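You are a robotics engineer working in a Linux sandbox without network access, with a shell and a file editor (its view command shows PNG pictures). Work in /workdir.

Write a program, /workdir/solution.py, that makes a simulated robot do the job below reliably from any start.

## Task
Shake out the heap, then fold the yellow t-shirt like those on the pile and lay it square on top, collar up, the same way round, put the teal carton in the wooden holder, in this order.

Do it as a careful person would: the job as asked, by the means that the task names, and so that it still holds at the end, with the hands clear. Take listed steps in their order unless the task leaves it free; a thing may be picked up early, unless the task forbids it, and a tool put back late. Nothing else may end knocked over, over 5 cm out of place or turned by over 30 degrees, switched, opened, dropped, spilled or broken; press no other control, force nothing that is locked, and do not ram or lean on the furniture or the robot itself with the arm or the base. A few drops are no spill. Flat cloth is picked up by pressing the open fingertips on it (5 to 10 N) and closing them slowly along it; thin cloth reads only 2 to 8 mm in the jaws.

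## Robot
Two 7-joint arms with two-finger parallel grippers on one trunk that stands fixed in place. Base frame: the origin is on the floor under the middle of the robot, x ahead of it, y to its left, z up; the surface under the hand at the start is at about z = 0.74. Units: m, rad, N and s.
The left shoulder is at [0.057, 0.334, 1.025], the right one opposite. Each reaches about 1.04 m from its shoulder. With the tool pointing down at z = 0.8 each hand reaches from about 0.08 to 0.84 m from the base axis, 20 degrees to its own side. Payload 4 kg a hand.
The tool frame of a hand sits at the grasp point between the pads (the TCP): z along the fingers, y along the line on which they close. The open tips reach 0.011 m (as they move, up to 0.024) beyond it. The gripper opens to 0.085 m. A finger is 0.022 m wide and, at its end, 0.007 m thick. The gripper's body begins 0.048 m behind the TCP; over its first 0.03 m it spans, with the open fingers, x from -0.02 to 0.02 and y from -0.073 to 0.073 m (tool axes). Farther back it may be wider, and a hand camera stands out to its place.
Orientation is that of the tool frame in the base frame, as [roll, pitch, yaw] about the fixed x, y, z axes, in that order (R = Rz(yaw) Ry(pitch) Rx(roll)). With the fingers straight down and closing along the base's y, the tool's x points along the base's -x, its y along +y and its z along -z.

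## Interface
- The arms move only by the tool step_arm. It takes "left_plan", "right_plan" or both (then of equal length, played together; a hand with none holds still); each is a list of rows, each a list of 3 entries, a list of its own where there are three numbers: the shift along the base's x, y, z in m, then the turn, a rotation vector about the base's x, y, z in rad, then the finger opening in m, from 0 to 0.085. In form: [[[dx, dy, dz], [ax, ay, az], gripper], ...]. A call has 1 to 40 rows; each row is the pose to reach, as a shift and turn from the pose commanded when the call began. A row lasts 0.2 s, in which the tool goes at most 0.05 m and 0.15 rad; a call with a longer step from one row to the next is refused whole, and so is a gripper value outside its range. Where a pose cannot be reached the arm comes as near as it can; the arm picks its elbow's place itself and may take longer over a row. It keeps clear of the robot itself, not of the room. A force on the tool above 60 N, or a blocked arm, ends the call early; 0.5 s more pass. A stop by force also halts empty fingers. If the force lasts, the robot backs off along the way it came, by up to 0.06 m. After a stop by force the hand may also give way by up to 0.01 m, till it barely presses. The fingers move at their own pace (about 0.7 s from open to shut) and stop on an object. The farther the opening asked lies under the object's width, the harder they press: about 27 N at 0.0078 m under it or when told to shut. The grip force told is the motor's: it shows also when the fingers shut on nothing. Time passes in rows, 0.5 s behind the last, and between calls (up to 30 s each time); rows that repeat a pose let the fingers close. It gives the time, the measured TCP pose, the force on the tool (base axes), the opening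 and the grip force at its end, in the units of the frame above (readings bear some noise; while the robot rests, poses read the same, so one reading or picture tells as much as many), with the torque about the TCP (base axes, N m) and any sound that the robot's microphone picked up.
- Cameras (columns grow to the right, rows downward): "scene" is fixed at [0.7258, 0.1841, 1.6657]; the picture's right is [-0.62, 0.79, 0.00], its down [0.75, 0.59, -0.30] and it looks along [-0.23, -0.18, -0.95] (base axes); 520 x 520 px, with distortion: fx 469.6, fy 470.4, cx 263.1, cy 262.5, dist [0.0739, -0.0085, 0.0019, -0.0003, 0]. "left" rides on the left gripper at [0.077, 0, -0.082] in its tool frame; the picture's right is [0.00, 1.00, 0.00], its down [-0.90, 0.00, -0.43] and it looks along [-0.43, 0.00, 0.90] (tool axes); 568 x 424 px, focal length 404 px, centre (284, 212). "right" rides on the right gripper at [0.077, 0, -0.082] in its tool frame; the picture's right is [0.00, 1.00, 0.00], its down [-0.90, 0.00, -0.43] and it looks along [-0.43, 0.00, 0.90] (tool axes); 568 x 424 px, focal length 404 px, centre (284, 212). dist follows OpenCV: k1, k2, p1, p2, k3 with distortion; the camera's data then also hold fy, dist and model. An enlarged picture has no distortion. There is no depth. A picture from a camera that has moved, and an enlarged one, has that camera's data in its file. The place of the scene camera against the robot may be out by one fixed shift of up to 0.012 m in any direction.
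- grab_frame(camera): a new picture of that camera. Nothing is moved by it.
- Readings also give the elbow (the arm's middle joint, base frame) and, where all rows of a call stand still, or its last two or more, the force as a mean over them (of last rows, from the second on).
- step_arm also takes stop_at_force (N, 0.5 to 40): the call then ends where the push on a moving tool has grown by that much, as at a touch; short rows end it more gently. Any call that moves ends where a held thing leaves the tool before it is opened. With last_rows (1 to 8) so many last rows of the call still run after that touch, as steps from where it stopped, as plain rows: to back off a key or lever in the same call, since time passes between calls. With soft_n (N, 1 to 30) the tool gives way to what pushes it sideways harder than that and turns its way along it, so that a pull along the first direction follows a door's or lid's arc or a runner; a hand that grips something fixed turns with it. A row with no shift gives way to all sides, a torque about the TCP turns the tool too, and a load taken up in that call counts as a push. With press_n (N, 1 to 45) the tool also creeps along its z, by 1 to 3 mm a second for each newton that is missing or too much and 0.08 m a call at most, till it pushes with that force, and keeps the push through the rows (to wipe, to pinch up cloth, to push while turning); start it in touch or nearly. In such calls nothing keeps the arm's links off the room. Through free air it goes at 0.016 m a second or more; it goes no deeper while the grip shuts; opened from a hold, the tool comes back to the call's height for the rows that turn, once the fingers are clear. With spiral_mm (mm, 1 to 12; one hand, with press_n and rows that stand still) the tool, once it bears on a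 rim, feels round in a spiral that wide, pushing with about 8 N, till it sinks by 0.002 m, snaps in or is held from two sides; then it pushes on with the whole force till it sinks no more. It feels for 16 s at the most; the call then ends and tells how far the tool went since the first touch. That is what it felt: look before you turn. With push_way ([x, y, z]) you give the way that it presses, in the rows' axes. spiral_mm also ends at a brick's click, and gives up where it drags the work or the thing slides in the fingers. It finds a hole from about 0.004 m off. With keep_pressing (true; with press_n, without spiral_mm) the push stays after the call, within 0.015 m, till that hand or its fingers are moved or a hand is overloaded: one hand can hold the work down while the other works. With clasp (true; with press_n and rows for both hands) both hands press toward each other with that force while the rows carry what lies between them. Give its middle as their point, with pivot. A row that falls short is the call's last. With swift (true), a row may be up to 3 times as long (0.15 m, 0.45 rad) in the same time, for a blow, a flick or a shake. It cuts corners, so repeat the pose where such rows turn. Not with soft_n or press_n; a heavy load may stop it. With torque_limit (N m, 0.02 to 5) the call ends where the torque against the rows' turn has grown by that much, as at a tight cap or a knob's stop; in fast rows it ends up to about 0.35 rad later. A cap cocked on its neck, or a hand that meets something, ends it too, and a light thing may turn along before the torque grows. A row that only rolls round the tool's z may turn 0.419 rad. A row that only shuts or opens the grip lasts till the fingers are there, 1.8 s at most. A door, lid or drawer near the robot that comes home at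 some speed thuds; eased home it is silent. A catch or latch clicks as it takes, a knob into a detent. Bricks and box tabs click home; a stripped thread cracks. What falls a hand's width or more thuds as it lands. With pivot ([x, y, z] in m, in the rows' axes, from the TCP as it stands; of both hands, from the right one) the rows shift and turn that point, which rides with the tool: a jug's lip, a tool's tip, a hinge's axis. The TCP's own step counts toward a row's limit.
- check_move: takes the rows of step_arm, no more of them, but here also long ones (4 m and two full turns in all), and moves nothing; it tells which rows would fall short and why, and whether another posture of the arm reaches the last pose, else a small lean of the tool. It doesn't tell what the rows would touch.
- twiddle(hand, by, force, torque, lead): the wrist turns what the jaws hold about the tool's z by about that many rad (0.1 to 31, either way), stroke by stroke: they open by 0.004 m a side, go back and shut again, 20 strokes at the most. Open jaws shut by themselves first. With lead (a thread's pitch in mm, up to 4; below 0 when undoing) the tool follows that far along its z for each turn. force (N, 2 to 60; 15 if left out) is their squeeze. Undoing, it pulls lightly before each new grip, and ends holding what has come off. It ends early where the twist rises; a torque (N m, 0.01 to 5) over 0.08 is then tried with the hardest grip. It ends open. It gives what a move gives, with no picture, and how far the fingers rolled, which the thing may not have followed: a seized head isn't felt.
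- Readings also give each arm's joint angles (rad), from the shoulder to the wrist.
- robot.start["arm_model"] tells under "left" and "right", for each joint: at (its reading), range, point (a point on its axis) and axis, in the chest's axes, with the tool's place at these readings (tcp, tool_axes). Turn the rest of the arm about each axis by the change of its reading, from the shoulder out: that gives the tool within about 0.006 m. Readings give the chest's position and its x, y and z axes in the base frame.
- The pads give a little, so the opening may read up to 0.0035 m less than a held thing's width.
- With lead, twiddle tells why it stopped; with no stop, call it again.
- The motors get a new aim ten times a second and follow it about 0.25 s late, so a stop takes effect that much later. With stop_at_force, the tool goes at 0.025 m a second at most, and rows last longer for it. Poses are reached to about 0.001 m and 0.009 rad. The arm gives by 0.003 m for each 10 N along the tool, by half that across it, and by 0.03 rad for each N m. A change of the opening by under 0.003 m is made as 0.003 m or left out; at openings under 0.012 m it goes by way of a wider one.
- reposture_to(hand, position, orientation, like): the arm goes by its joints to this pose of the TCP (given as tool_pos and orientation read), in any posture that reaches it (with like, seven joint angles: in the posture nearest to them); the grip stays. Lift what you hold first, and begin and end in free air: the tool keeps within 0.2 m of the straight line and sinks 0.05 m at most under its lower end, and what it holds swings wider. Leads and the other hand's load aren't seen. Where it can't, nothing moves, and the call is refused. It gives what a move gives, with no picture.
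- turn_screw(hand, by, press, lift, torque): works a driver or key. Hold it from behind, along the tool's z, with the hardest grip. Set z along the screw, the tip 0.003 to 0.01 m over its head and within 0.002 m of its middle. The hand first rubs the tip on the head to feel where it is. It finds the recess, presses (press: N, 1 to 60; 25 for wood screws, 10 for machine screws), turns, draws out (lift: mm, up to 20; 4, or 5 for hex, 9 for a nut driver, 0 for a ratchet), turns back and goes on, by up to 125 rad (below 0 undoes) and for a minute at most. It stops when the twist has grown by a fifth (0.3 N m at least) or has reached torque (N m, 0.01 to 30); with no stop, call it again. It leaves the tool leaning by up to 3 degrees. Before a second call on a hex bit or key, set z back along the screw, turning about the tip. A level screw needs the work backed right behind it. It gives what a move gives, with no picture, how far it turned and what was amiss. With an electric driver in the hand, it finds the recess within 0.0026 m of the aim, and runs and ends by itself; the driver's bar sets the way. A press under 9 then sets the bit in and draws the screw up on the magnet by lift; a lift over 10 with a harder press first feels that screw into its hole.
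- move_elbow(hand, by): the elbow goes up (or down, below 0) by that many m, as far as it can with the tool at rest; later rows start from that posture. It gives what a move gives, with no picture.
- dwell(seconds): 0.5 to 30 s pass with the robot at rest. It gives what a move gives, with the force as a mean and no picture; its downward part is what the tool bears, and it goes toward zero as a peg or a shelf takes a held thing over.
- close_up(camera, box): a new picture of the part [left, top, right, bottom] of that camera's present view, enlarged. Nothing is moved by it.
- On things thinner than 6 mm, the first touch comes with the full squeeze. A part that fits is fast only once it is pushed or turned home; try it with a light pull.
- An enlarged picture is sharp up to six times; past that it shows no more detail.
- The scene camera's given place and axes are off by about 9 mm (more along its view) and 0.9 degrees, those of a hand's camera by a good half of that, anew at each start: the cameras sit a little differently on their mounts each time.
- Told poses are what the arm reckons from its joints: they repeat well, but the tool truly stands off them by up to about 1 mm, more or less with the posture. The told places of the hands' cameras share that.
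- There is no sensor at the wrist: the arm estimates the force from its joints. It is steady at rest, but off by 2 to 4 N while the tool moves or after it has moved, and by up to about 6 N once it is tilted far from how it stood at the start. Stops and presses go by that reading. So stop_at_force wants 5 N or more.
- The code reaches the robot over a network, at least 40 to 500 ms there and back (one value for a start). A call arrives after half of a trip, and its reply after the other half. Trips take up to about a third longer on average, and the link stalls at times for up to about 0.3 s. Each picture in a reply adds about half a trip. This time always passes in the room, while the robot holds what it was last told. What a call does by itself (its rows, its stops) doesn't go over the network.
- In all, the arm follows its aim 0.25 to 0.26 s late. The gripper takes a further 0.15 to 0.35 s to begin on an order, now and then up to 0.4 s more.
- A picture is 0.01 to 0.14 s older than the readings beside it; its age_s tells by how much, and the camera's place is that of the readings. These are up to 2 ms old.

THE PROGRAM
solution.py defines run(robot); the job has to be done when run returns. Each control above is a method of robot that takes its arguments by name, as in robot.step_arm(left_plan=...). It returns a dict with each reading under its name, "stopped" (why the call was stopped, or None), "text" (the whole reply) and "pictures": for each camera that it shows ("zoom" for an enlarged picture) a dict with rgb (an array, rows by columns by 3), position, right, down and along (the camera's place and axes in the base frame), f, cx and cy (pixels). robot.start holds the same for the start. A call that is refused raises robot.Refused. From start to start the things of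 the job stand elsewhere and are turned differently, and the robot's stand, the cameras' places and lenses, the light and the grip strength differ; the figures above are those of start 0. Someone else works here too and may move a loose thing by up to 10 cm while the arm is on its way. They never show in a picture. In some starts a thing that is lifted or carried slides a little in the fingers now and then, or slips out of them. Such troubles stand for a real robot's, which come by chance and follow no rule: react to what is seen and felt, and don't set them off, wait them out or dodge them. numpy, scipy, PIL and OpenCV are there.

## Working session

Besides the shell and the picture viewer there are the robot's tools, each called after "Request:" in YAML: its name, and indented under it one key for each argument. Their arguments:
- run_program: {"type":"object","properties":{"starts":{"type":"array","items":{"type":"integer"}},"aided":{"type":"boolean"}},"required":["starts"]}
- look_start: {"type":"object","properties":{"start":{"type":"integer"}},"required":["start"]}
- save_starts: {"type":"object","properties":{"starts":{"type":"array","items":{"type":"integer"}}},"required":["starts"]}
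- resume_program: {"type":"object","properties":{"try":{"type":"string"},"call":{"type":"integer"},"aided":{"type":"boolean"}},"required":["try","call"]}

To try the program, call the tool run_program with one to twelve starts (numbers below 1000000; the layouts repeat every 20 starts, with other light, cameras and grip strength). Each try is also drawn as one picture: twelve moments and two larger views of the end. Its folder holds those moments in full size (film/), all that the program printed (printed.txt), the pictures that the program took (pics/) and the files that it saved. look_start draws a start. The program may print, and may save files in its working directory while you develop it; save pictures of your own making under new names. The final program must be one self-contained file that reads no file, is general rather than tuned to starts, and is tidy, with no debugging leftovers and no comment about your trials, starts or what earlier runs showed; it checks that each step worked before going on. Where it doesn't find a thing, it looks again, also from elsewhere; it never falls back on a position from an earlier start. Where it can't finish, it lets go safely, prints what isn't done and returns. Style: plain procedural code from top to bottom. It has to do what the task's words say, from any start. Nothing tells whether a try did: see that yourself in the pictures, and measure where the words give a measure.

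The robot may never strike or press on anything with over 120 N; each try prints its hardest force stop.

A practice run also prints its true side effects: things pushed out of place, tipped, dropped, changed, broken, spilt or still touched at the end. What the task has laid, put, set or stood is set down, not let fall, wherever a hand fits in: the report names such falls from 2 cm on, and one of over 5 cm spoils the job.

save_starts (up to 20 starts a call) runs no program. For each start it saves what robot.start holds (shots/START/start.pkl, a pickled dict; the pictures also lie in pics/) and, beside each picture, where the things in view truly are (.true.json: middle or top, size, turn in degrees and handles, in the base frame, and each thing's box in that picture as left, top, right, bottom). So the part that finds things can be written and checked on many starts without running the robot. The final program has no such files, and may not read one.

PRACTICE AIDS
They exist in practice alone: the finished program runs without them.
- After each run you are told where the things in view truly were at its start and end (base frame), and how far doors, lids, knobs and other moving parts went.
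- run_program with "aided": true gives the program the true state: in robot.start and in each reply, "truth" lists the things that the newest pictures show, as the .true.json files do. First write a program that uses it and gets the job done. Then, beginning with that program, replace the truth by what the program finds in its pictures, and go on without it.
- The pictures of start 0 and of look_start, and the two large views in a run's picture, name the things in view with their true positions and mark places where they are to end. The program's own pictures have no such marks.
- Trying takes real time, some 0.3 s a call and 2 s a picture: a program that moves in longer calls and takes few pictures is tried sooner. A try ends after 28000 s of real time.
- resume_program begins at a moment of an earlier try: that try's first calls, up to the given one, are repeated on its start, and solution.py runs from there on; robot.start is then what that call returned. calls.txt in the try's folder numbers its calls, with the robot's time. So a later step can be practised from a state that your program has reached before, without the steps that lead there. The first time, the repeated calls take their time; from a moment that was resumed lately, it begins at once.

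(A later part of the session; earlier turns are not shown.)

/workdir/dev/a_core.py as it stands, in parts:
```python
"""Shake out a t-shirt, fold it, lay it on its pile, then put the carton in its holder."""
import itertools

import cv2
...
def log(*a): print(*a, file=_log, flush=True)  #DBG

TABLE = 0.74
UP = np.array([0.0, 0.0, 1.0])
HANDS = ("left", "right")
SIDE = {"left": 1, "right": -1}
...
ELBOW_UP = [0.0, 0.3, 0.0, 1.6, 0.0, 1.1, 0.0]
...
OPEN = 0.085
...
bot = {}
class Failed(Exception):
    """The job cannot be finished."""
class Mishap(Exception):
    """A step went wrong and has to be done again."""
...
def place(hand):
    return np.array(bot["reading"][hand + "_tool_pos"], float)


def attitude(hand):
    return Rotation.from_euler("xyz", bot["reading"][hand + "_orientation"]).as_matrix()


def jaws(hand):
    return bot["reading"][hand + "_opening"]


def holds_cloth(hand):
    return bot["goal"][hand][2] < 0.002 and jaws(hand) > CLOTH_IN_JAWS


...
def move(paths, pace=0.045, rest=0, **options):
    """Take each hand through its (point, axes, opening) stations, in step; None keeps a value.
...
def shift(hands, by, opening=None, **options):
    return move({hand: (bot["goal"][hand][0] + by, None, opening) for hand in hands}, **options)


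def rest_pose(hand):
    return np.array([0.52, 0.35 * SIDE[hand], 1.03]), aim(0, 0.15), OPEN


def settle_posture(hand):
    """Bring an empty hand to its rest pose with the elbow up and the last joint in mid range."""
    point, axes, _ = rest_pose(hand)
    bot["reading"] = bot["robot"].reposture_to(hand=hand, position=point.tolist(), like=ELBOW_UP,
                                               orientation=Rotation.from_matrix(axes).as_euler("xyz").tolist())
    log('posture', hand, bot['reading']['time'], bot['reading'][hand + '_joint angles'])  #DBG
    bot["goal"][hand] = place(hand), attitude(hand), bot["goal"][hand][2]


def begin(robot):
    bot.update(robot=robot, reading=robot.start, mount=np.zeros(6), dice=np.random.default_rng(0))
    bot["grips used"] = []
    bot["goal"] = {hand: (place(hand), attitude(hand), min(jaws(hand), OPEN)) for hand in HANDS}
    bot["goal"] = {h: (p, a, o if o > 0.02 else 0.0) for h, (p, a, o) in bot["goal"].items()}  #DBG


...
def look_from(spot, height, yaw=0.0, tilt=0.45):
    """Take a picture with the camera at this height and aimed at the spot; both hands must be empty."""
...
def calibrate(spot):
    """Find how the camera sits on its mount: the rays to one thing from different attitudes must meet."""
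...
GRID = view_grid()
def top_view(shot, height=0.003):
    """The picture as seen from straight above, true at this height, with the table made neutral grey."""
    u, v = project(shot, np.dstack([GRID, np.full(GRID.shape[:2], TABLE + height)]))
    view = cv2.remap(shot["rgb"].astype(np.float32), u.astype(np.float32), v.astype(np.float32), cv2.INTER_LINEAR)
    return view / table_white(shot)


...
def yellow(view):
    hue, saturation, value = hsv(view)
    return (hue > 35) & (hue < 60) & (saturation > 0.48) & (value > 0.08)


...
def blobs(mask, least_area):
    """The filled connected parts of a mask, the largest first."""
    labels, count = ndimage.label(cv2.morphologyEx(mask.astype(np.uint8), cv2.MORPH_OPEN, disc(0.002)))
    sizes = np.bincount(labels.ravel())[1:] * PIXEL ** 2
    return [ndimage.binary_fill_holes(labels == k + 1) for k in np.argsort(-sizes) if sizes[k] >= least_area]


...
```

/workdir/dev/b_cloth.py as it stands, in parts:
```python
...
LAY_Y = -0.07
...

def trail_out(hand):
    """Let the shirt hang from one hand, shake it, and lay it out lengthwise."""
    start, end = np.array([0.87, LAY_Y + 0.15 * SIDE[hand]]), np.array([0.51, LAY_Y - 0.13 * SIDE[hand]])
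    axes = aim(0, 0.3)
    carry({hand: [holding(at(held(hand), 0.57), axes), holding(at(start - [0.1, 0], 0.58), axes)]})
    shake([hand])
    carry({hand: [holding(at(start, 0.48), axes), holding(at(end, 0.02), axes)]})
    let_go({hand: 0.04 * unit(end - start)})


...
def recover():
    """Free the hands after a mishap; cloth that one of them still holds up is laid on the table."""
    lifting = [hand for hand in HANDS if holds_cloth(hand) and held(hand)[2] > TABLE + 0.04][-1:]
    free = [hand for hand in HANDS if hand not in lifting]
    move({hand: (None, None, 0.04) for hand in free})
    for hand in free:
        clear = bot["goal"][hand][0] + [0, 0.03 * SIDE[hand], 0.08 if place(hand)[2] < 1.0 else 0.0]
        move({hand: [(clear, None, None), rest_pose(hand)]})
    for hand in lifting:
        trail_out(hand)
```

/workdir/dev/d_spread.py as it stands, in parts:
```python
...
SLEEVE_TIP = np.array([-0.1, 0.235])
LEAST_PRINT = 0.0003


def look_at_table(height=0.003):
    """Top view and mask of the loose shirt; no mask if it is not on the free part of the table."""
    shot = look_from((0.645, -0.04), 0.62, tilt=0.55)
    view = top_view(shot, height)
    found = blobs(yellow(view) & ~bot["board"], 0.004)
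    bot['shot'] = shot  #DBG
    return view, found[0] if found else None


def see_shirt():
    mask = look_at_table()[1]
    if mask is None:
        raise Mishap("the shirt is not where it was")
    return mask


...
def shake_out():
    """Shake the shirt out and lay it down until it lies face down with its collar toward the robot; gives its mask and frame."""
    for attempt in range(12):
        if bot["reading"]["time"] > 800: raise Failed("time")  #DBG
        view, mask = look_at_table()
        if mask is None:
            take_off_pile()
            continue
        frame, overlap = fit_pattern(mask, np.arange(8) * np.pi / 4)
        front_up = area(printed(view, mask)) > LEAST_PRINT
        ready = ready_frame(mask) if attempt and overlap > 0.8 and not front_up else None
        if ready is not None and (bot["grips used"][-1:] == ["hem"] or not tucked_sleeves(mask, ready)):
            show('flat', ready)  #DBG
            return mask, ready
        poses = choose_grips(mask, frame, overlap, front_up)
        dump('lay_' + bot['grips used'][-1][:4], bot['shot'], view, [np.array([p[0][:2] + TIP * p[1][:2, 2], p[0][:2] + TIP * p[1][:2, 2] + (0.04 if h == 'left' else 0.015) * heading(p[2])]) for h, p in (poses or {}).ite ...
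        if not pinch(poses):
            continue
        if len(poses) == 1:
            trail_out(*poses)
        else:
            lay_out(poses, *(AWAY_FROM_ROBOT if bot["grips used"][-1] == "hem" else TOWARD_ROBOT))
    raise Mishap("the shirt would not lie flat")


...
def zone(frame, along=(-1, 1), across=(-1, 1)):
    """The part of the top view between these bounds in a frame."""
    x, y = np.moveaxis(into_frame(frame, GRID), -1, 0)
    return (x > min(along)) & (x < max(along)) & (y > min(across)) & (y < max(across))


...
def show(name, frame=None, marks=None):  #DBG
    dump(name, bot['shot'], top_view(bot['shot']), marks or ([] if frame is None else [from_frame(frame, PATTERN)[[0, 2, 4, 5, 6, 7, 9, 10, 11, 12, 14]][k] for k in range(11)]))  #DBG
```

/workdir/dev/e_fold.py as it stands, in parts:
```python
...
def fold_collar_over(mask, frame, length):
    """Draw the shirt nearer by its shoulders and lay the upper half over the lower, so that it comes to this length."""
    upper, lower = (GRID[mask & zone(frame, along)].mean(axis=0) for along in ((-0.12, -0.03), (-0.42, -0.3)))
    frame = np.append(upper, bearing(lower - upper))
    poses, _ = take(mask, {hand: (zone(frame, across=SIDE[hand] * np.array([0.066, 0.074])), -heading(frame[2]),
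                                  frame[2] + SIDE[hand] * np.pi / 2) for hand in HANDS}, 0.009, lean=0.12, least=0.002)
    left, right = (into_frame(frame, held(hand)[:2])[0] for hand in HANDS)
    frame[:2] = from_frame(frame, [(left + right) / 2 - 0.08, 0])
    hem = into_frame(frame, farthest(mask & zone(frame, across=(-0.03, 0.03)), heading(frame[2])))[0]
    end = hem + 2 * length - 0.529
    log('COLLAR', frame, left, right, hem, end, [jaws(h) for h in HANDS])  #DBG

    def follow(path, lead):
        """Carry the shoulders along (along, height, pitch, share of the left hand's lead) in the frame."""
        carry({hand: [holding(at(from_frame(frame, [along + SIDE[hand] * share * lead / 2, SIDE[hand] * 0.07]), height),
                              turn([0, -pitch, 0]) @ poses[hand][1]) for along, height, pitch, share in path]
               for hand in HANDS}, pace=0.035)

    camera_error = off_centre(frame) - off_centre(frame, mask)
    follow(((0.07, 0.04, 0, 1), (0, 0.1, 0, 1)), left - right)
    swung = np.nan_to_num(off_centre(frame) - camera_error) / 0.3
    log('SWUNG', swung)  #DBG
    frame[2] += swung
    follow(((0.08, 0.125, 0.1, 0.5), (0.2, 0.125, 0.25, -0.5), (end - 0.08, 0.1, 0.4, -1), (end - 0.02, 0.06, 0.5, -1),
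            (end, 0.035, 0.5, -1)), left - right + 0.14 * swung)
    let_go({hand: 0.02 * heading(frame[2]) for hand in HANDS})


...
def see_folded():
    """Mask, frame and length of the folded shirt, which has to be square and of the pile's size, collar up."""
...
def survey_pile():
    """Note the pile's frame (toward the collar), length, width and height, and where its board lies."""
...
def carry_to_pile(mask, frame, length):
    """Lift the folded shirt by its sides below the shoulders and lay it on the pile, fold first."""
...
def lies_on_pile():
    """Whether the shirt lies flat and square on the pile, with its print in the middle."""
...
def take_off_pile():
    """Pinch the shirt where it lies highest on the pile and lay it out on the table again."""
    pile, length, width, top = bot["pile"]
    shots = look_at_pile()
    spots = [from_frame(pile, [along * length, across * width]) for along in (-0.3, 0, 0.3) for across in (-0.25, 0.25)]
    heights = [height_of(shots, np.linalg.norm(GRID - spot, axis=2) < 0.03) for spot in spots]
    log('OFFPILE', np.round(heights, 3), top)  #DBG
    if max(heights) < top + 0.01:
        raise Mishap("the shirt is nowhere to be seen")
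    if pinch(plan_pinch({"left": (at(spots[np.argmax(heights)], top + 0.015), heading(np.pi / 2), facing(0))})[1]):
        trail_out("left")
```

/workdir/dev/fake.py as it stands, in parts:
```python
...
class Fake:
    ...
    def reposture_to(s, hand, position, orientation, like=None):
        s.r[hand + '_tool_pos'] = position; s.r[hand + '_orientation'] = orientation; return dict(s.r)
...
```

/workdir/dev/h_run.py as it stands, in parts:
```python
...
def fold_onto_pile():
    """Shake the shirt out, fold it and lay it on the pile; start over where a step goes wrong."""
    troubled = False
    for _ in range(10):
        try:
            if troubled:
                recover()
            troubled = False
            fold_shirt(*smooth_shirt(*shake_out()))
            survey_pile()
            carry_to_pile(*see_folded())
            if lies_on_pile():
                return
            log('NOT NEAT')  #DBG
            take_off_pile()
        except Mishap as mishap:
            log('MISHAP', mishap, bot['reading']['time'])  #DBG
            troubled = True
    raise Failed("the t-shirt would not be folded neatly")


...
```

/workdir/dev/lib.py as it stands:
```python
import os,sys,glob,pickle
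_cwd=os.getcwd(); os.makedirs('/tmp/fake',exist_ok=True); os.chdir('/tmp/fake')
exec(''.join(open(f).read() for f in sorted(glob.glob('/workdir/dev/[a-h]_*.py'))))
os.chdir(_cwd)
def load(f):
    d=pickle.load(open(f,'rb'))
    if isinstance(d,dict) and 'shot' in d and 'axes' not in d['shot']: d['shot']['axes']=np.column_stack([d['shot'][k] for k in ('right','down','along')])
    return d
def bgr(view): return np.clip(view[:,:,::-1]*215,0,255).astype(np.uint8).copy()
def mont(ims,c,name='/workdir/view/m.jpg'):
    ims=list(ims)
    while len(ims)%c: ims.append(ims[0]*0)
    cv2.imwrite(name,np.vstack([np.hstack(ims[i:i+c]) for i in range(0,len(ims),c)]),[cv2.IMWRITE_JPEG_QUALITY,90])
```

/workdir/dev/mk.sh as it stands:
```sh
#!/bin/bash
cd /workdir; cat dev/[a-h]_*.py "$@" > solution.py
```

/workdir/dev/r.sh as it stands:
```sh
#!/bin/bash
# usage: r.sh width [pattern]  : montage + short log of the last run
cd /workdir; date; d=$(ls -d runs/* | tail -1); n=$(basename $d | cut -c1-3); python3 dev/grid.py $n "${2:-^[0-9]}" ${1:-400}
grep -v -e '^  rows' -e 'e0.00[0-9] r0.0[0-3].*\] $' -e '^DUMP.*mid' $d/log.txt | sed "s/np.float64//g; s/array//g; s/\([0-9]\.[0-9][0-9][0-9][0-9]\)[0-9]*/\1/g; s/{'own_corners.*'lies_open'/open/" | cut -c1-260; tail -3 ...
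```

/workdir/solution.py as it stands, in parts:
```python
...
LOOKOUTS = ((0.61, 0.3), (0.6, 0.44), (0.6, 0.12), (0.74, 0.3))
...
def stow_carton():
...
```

```bash
cd /workdir; python3 - <<'E'
def sub(f,a,b):
    s=open(f).read(); assert s.count(a)==1,(f,a,s.count(a)); open(f,'w').write(s.replace(a,b))
sub('dev/e_fold.py','''    follow(((0.08, 0.125, 0.1, 0.5), (0.2, 0.125, 0.25, -0.5), (end - 0.08, 0.1, 0.4, -1), (end - 0.02, 0.06, 0.5, -1),
            (end, 0.035, 0.5, -1)), left - right + 0.14 * swung)''','''    follow(((0.08, 0.125, 0, 0.5), (0.2, 0.125, 0.15, -0.5), (end - 0.08, 0.1, 0.3, -1), (end - 0.02, 0.06, 0.4, -1),
            (end, 0.035, 0.4, -1)), left - right + 0.14 * swung)''')
E
python3 - <<'E'
exec(open('/workdir/dev/lib.py').read())
ims=[]
for s in range(20):
    st=pickle.load(open('/workdir/shots/%d/start.pkl'%s,'rb')); sh=st['pictures']['scene']; sh['axes']=np.column_stack([sh[k] for k in ('right','down','along')])
    v=top_view(sh); m=yellow(v); im=bgr(v)
    c,_=cv2.findContours(m.astype(np.uint8),cv2.RETR_LIST,cv2.CHAIN_APPROX_NONE); cv2.drawContours(im,c,-1,(255,0,0),1)
    ims.append(im[60:320,200:500])
mont(ims,5)
E
cat > dev/e31.py <<'E'

def run(robot):
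    begin(robot)
    bot['mount'] = np.array([-2.8, -3.3, -3.8, 4.1, -5.6, 0.8]) / 1000
    bot['pile'] = np.array([0.6291, 0.431, 0.0907]), 0.22, 0.1829, 0.045
    bot['board'] = zone(bot['pile'][0], (-0.15, 0.15), (-0.2, 1))
    mask = see_shirt()
    show('strip')
    near = GRID[mask][:, 0].min()
    frame = np.array([near, GRID[mask][:, 1].mean(), np.pi])
    fold_collar_over(mask, frame, 0.22)
    survey_pile()
    carry_to_pile(*see_folded())
    log(lies_on_pile())
    take_off_pile()
    see_shirt()
    show('off')
    survey_pile()
E
bash dev/mk.sh dev/e31.py; sed -n 108,116p runs/031_start15/calls.txt
```

```text
108 265.6 s step_arm
109 267.7 s step_arm
110 273.6 s step_arm
111 276.6 s step_arm
112 279.8 s step_arm
113 281.2 s step_arm
114 284.1 s step_arm
115 284.3 s grab_frame
116 287.3 s step_arm
```

View /workdir/view/m.jpg

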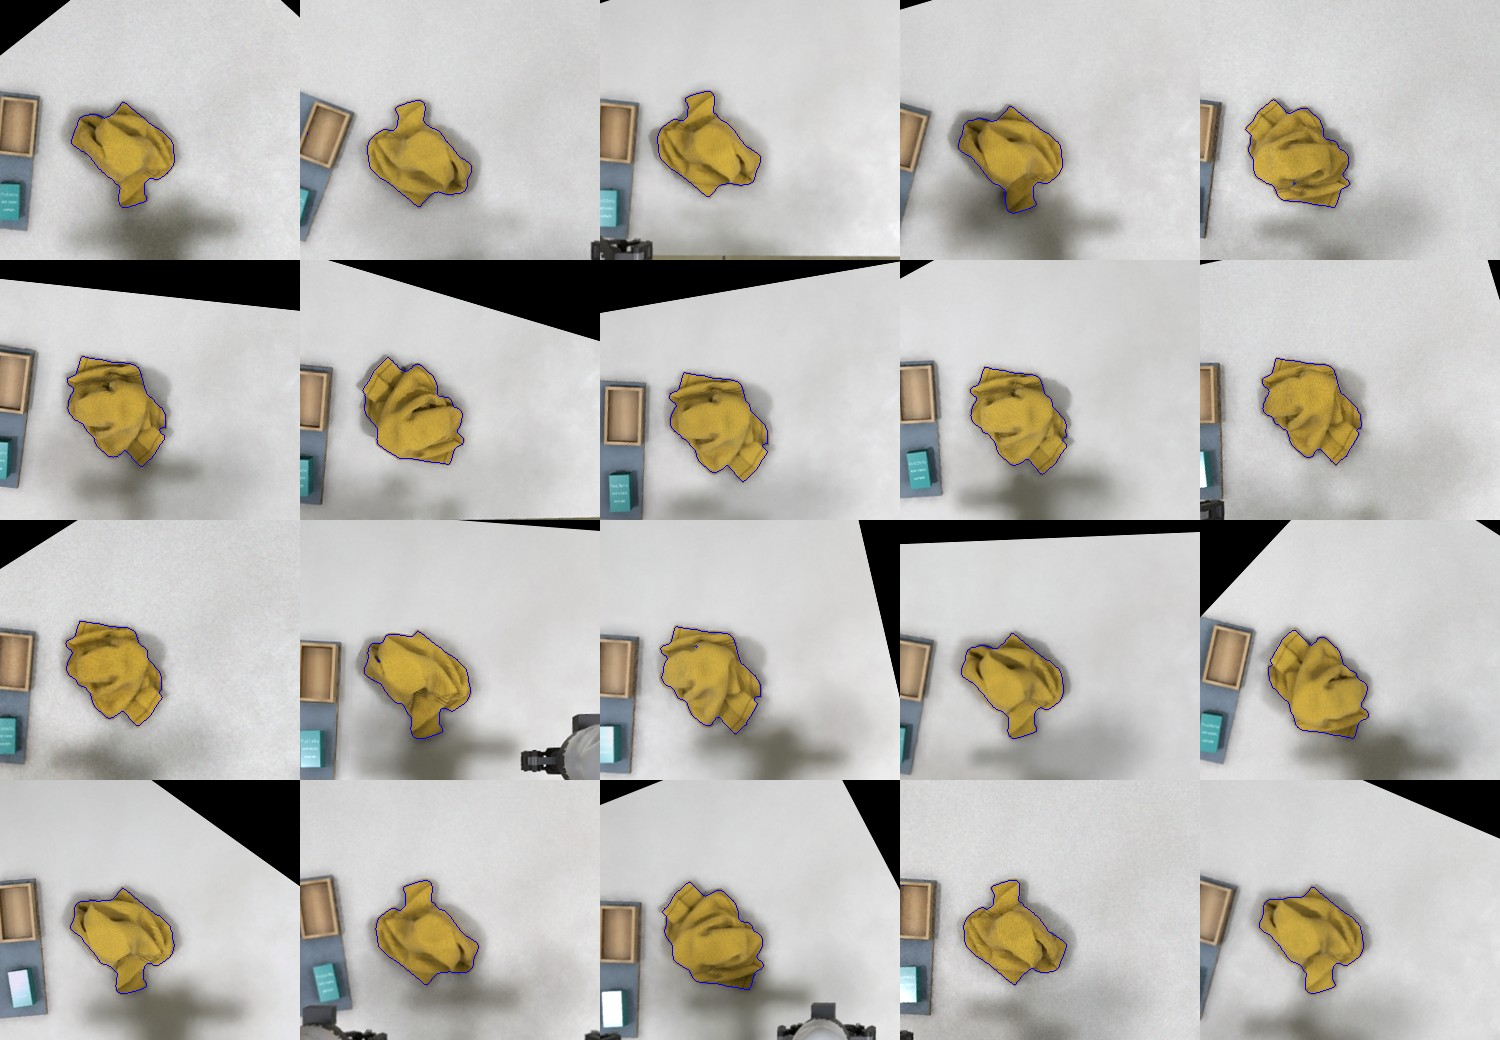

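Request:
resume_program:
  try: "031_start15"
  call: 114
  aided: true

```text
start 15: the program ran to its end; ended at 386 s after 50 calls; force stops 0; side effects: none; picture: runs/041_start15/film.png
truly, at the start (base frame, m): yellow t-shirt middle [0.678, 0.071, 0.775], its own corners (two of the hem, then the upper outer ends) [[0.722, 0.063, 0.741], [0.672, 0.044, 0.742], [0.562, 0.061, 0.741], [0.718, 0.128, 0.741]], the middle of its top edge [0.649, 0.071, 0.796], 18% lying open; teal carton middle [0.574, 0.262, 0.763], turned -81.0 degrees; wooden holder top [0.719, 0.274, 0.753], turned -85.0 degrees; folded yellow t-shirt middle [0.63, 0.43, 0.78], turned -84.0 degrees; pile board middle [0.639, 0.39, 0.753], turned -85.0 degrees; folded yellow t-shirt middle [0.642, 0.438, 0.759], turned -86.0 degrees
truly, at the end (base frame, m): yellow t-shirt middle [0.544, -0.138, 0.757], its own corners (two of the hem, then the upper outer ends) [[0.692, -0.02, 0.742], [0.54, -0.202, 0.756], [0.537, -0.118, 0.765], [0.658, -0.023, 0.752]], the middle of its top edge [0.6, -0.186, 0.742], 29% lying open; teal carton middle [0.574, 0.262, 0.763], turned -81.0 degrees; wooden holder top [0.719, 0.274, 0.753], turned -85.0 degrees; folded yellow t-shirt middle [0.63, 0.43, 0.78], turned -84.0 degrees; folded yellow t-shirt middle [0.642, 0.438, 0.759], turned -86.0 degrees; pile board middle [0.639, 0.39, 0.753], turned -85.0 degrees
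```

```bash
cd /workdir; bash dev/r.sh 400
```

```text
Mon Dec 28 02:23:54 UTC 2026
DUMP 01_strip open: 0.49, 'top_z': 0.772}
COLLAR [ 0.4593 -0.0948  0.0236] -0.0455 -0.0541 0.4939 0.4049 [0.0059, 0.0043]
OFFCENTRE 0.0122 -0.0150
OFFCENTRE 0.0117 1.9525e-05
OFFCENTRE 0.0123 0.0030
SWUNG 0.0602
DUMP 02_pile open: 0.28, 'top_z': 0.778}
PILE (([0.6294, 0.4306, 0.1106]), (0.2213), (0.1828)) 0.0439 {'name': 'folded yellow t-shirt', 'centre': [0.63, 0.43, 0.78], 'size': [0.189, 0.229, 0.021], 'yaw': -84.0, 'tilt': 0, 'foot_top_z': [0.77, 0.791]}
DUMP 03_folded open: 0.28, 'top_z': 0.778}
FOLDED [ 0.7955 -0.0627  0.0454] 0.2374 0.1780 0.8940 -0.0059 ({'corners': [[-0.114, 0.088], [-0.114, -0.083], [0.103, -0.073], [0.102, 0.087]], 'own_corners': [[0.051, 0.015], [0.04, -0.034], [-0.01, 0.042], [0.006, 0.01]], 'neck': [0.102, -0.002]}, 0.778)
HOLDS {'left': ([0.0382, 0.0634 ]), 'right': ([ 0.0417  , -0.0629])} 0.2374 [0.0059, 0.0059]
posture right 345.3 [-0.054, 0.272, -0.007, 1.599, -0.003, 1.117, 0.049]
DUMP 04_done open: 0.25, 'top_z': 0.832}
DONE beyond 0.008 print -0.042 0.005 height 0.038 ({'corners': [[-0.099, 0.087], [-0.102, -0.088], [0.106, -0.072], [0.099, 0.095]], 'own_corners': [[0.062, 0.026], [0.042, -0.033], [-0.008, 0.044], [0.005, -0.001]], 'neck': [0.102, 0.003]}, 0.832)
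True
OFFPILE [0.082 0.08  0.089 0.085 0.075 0.066] 0.0439
DUMP 05_off open: 0.29, 'top_z': 0.799}
DUMP 06_pile open: 0.29, 'top_z': 0.799}
PILE (([0.6291, 0.4317, 0.0996]), (0.2206), (0.1834)) 0.0439 {'name': 'folded yellow t-shirt', 'centre': [0.63, 0.43, 0.78], 'size': [0.189, 0.229, 0.021], 'yaw': -84.0, 'tilt': 0, 'foot_top_z': [0.77, 0.791]}
162 384.3 s grab_frame
```

View /workdir/view/m.jpg

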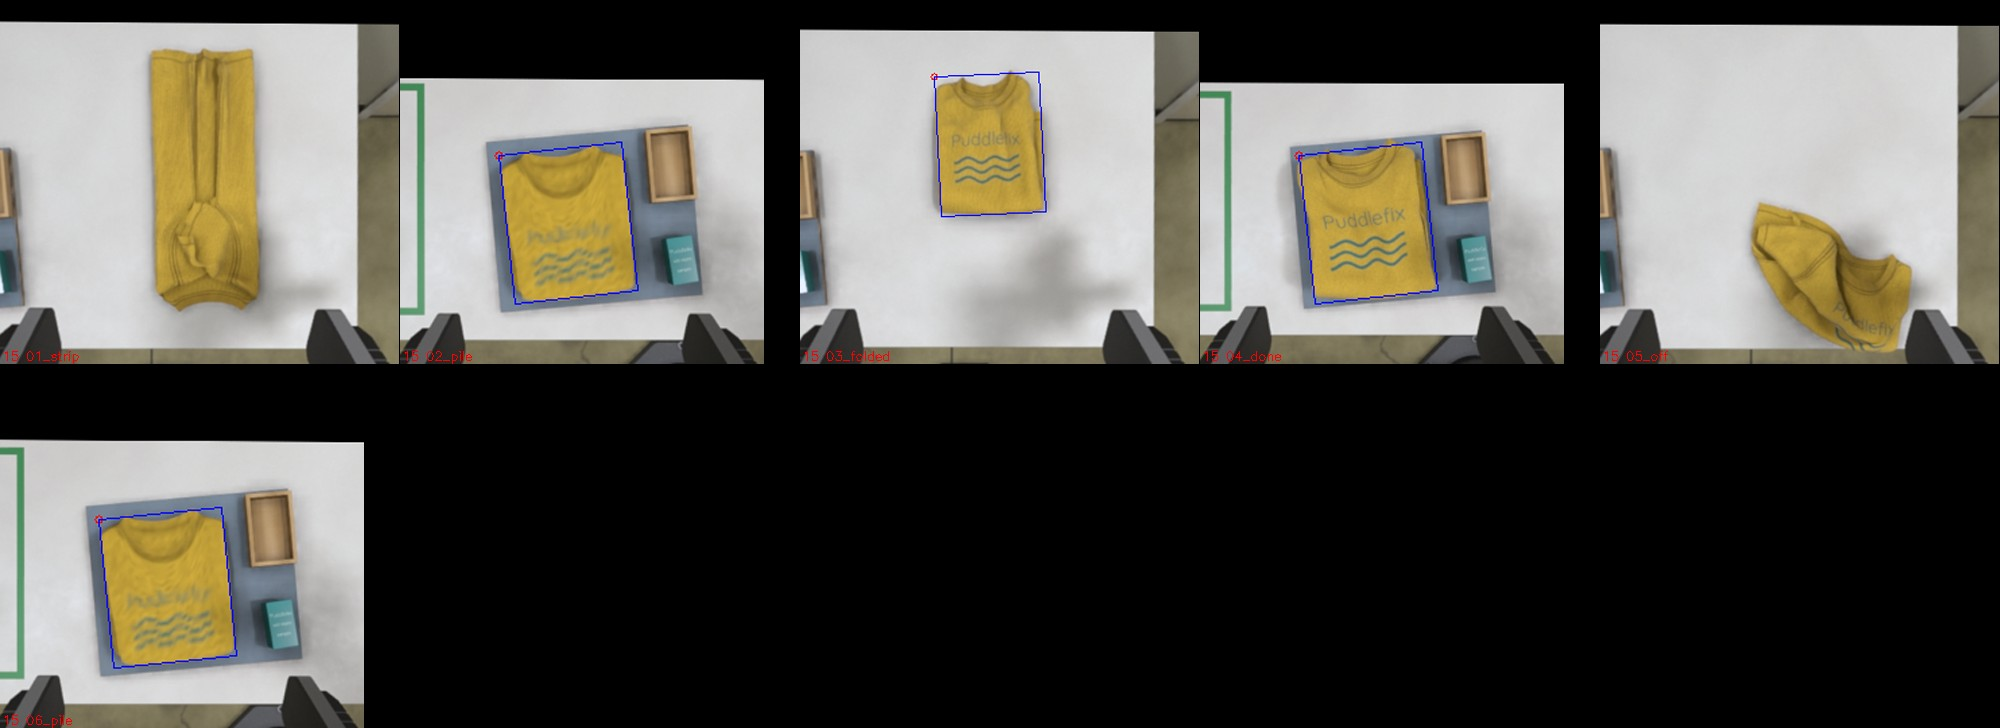

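```bash
cd /workdir; python3 - <<'E'
def sub(f,a,b):
    s=open(f).read(); assert s.count(a)==1,(f,a,s.count(a)); open(f,'w').write(s.replace(a,b))
sub('dev/b_cloth.py','''def trail_out(hand):
    """Let the shirt hang from one hand, shake it, and lay it out lengthwise."""
    start, end = np.array([0.87, LAY_Y + 0.15 * SIDE[hand]]), np.array([0.51, LAY_Y - 0.13 * SIDE[hand]])
''','''def trail_out(hand, nearest=0.51):
    """Let the shirt hang from one hand, shake it, and lay it out lengthwise until the hand is this near."""
    start, end = np.array([0.87, LAY_Y + 0.15 * SIDE[hand]]), np.array([nearest, LAY_Y - 0.13 * SIDE[hand]])
''')
sub('dev/b_cloth.py','''    for hand in lifting:
        trail_out(hand)
''','''    for hand in lifting:
        trail_out(hand, 0.56)
''')
sub('dev/e_fold.py','trail_out("left")','trail_out("left", 0.62)')
sub('dev/a_core.py','''    bot["reading"] = bot["robot"].reposture_to(hand=hand, position=point.tolist(), like=ELBOW_UP,
                                               orientation=Rotation.from_matrix(axes).as_euler("xyz").tolist())
    log('posture', hand, bot['reading']['time'], bot['reading'][hand + '_joint angles'])  #DBG
    bot["goal"][hand] = place(hand), attitude(hand), bot["goal"][hand][2]
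''','''    try:
        bot["reading"] = bot["robot"].reposture_to(hand=hand, position=point.tolist(), like=ELBOW_UP,
                                                   orientation=Rotation.from_matrix(axes).as_euler("xyz").tolist())
        log('posture', hand, bot['reading']['time'], bot['reading'][hand + '_joint angles'])  #DBG
        bot["goal"][hand] = place(hand), attitude(hand), bot["goal"][hand][2]
    except bot["robot"].Refused:
        log('REFUSED posture')  #DBG
        move({hand: rest_pose(hand)})
''')
sub('dev/d_spread.py','''LEAST_PRINT = 0.0003
''','''LEAST_PRINT = 0.0003
MOST_SHAKES = 40
''')
sub('dev/d_spread.py','''    shot = look_from((0.645, -0.04), 0.62, tilt=0.55)
    view = top_view(shot, height)
    found = blobs(yellow(view) & ~bot["board"], 0.004)
    bot['shot'] = shot  #DBG
    return view, found[0] if found else None
''','''    for spot in ((0.645, -0.04), (0.7, 0.06)):
        shot = look_from(spot, 0.62, tilt=0.55)
        view = top_view(shot, height)
        found = blobs(yellow(view) & ~bot["board"], 0.004)
        bot['shot'] = shot  #DBG
        if found:
            return view, found[0]
    return view, None
''')
sub('dev/d_spread.py','''    for attempt in range(12):
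        if bot["reading"]["time"] > 800: raise Failed("time")  #DBG
''','''    for attempt in range(MOST_SHAKES - len(bot["grips used"])):
        if bot["reading"]["time"] > 1000: raise Failed("time")  #DBG
''')
sub('dev/d_spread.py','raise Mishap("the shirt would not lie flat")','raise Failed("the t-shirt would not lie flat")')
s=open('dev/h_run.py').read()
s=s[:s.index('def run')]+'''def stand_down():
    """Set down what the hands still hold, and take them clear."""
    loaded = [hand for hand in HANDS if holds_cloth(hand) or jaws(hand) > bot["goal"][hand][2] + 0.004]
    if loaded:
        shift(loaded, (TABLE + 0.03 - min(place(hand)[2] for hand in loaded)) * UP, stop_at_force=6)
        move({hand: (None, None, min(jaws(hand) + 0.03, OPEN)) for hand in loaded})
    for hand in HANDS:
        above = np.maximum(bot["goal"][hand][0], [-np.inf, -np.inf, TABLE + 0.18])
        with contextlib.suppress(Mishap):
            move({hand: [(above, None, None), rest_pose(hand)]})


def run(robot):
    begin(robot)
    to_do = ["the t-shirt is not folded on the pile", "the carton is not in the holder"]
    try:
        for hand in HANDS:
            settle_posture(hand)
        calibrate(LOOKOUTS[0])
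        survey_pile()
        fold_onto_pile()
        to_do.pop(0)
        stow_carton()
    except (Failed, Mishap, robot.Refused) as trouble:
        print(f"Not done, as {trouble}: {'; '.join(to_do)}.")
    stand_down()
'''
open('dev/h_run.py','w').write(s)
sub('dev/a_core.py','import itertools\n','import contextlib\nimport itertools\n')
E
bash dev/mk.sh; python3 -m py_compile solution.py; cat dev/dry.sh; cat dev/fake.py | head -50
```

```text
#!/bin/bash
cd /workdir; python3 dev/fake.py "$@" 2>&1 | tail -4; grep -v '^  [lr] t' /tmp/fake/log.txt | sed 's/^  rows [0-9]* gap//' | tr '\n' ' ' | sed 's/DUMP/\nDUMP/g; s/np.float64//g; s/array//g; s/\([0-9]\.[0-9][0-9][0-9]\)[0-9]*/\1/g' | cut -c1-250
"""kinematics-free stand-in to catch plain errors: poses are reached exactly, pictures are stored ones"""
import json, glob, pickle, sys, os, numpy as np, time
from scipy.spatial.transform import Rotation as Rot
class Fake:
    class Refused(Exception): pass
    def __init__(s, shots):
        s.start = pickle.load(open('/workdir/shots/0/start.pkl', 'rb')); s.r = dict(s.start); s.shots = shots; s.k = 0
    def reposture_to(s, hand, position, orientation, like=None):
        s.r[hand + '_tool_pos'] = position; s.r[hand + '_orientation'] = orientation; return dict(s.r)
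    def step_arm(s, left_plan=None, right_plan=None, swift=False, **k):
        for h, pl in (('left', left_plan), ('right', right_plan)):
            if pl is None: continue
            assert 1 <= len(pl) <= 40
            p, R = np.zeros(3), Rot.identity()
            for d, a, g in pl:
                assert np.linalg.norm(d - p) <= (0.15 if swift else 0.05) + 1e-9, (d, p)
                assert (Rot.from_rotvec(a) * R.inv()).magnitude() <= (0.45 if swift else 0.15)
                assert 0 <= g <= 0.085
                p, R = np.array(d), Rot.from_rotvec(a)
            if 'stop_at_force' in k: p = p * 0.1; s.r['stopped'] = 'touch'
            else: s.r['stopped'] = None
            s.r[h + '_tool_pos'] = (s.r[h + '_tool_pos'] + p).tolist()
            s.r[h + '_orientation'] = (R * Rot.from_euler('xyz', s.r[h + '_orientation'])).as_euler('xyz').tolist()
            s.r[h + '_opening'] = max(g, 0.003)
        s.r['time'] += 0.2 * len(left_plan or right_plan) + 0.5
        return dict(s.r)
    def dwell(s, seconds): return dict(s.r)
    def grab_frame(s, camera):
        if camera == 'scene': return dict(s.r, pictures=s.start['pictures'], truth=json.load(open(glob.glob('/workdir/shots/0/pics/*scene.true.json')[0]))['things'])
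        s.k += 1
        return dict(s.r, pictures={camera: s.shots[min(s.k - 1, len(s.shots) - 1)]})
    def close_up(s, camera, box): return dict(s.r, pictures={'zoom': s.shots[min(max(s.k - 1, 0), len(s.shots) - 1)]})
def load(f):
    d = pickle.load(open(f, 'rb'))
    return d['shot'] if isinstance(d, dict) else d[0]
if __name__ == '__main__':
    shots = [load(f) for f in sys.argv[1:]]
    os.makedirs('/tmp/fake', exist_ok=True); os.chdir('/tmp/fake'); sys.path.insert(0, '/workdir')
    import solution
    t = time.time(); solution.run(Fake(shots)); print('ok', time.time() - t)
```

```bash
cd /workdir; P=runs/040_start14/20_pile.pkl; D=runs/040_start14; timeout 500 bash dev/dry.sh $P $P $P $P $P $P $P $P $D/01_lay_hem.pkl $D/02_flat.pkl $D/03_flip.pkl $D/04_pull.pkl $D/06_side.pkl $D/07_side.pkl $P $P runs/041_start15/03_folded.pkl runs/041_start15/04_done.pkl runs/041_start15/04_done.pkl $P | cut -c1-200 | head -30
```

```text
Not done, as the t-shirt would not be folded neatly: the t-shirt is not folded on the pile; the carton is not in the holder.
ok 5.223843097686768
posture left 0.0 [-0.651, 0.438, -1.168, 1.461, 0.401, 1.504, 2.634] posture right 0.0 [-0.405, 0.571, -1.061, 1.503, 0.503, 1.363, 2.449]  0.375  0.375  0.509  0.517  0.518  0.469 CAL [0. 0. 0. 0. 0.
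DUMP 01_pile  PILE (([ 0.686,  0.422, -0.197]), (0.238), (0.198)) 0.01 None  0.187 CHOOSE overlap 0.89 misfit 0.000 front 0 [ 0.49 -0.11  3.22] [ 0.49 -0.11  3.22] 
DUMP 02_lay_hem   0.187  0.228  0.228  0.091  0.091  0.103  0.103 WIDTH 0.285 {'left': (-1.570), 'right': (1.570)}  0.103  0.167  0.167  0.187 READY angle 0.02 body 1.000 misfit 0.001 along -0.004 acr
DUMP 03_flat  SLEEVES [(0.43), (0.86)]  0.187  0.289  0.290  0.216  0.281  0.281  0.187 
DUMP 04_flip   0.187  0.285  0.285  0.285  0.318  0.318  0.187 
DUMP 05_pull  READY angle 0.03 body 0.999 misfit 0.002 along -0.007 across 0.004 turn -0.01 beyond 0.018 SLEEVES [(0.98), (1.0)]  0.028  0.028  0.037 POSES {'right': ((0.26), (0.5), 0.003), 'left': ((
DUMP 06_side  STICKS -1 -0.012  0.030  0.030  0.047 POSES {'left': ((-0.54), (0.7), 0.003), 'right': ((0.42), (0.7), 0.003)}  0.038  0.119  0.114  0.108 
DUMP 07_side  STICKS 1 -0.003  0.042  0.042  0.042 COLLAR [ 0.473 -0.095   0.017] -0.021 -0.024 0.495 0.444 [0.003, 0.003] OFFCENTRE 0.001 0.135 OFFCENTRE 0.012 0.000  0.042 OFFCENTRE 0.001 0.135 SWUN
DUMP 08_pile  PILE (([ 0.686,  0.422, -0.197]), (0.238), (0.198)) 0.01 None  0.187 
DUMP 09_folded  FOLDED [ 0.792 -0.066  0.046] 0.235 0.177 0.898 -0.001 None MISHAP the fold is not neat 104.0  0.187  0.187  0.548  0.187 CHOOSE overlap 0.13 misfit 0.026 front 0 [0.48 0.3  5.6 ] [0.5
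DUMP 10_lay_corn   -0.023  0.187  -0.023 MISHAP the arms would meet 111.900  0.548  0.548  0.548  0.187 CHOOSE overlap 0.13 misfit 0.026 front 0 [0.48 0.3  5.6 ] [0.52 0.44 2.84] 
DUMP 11_lay_corn   -0.023  0.187  -0.023 MISHAP the arms would meet 118.000  0.548  0.548  0.548  0.187  0.187  0.297  0.527 OFFPILE [0.01 0.01 0.01 0.01 0.01 0.01] 0.01 MISHAP the shirt is nowhere to
```

```bash
cd /workdir; sed -i 's/    for _ in range(10):/    for _ in range(20):/' dev/h_run.py; bash dev/mk.sh; python3 -m py_compile solution.py
```

```text
(no output)
```

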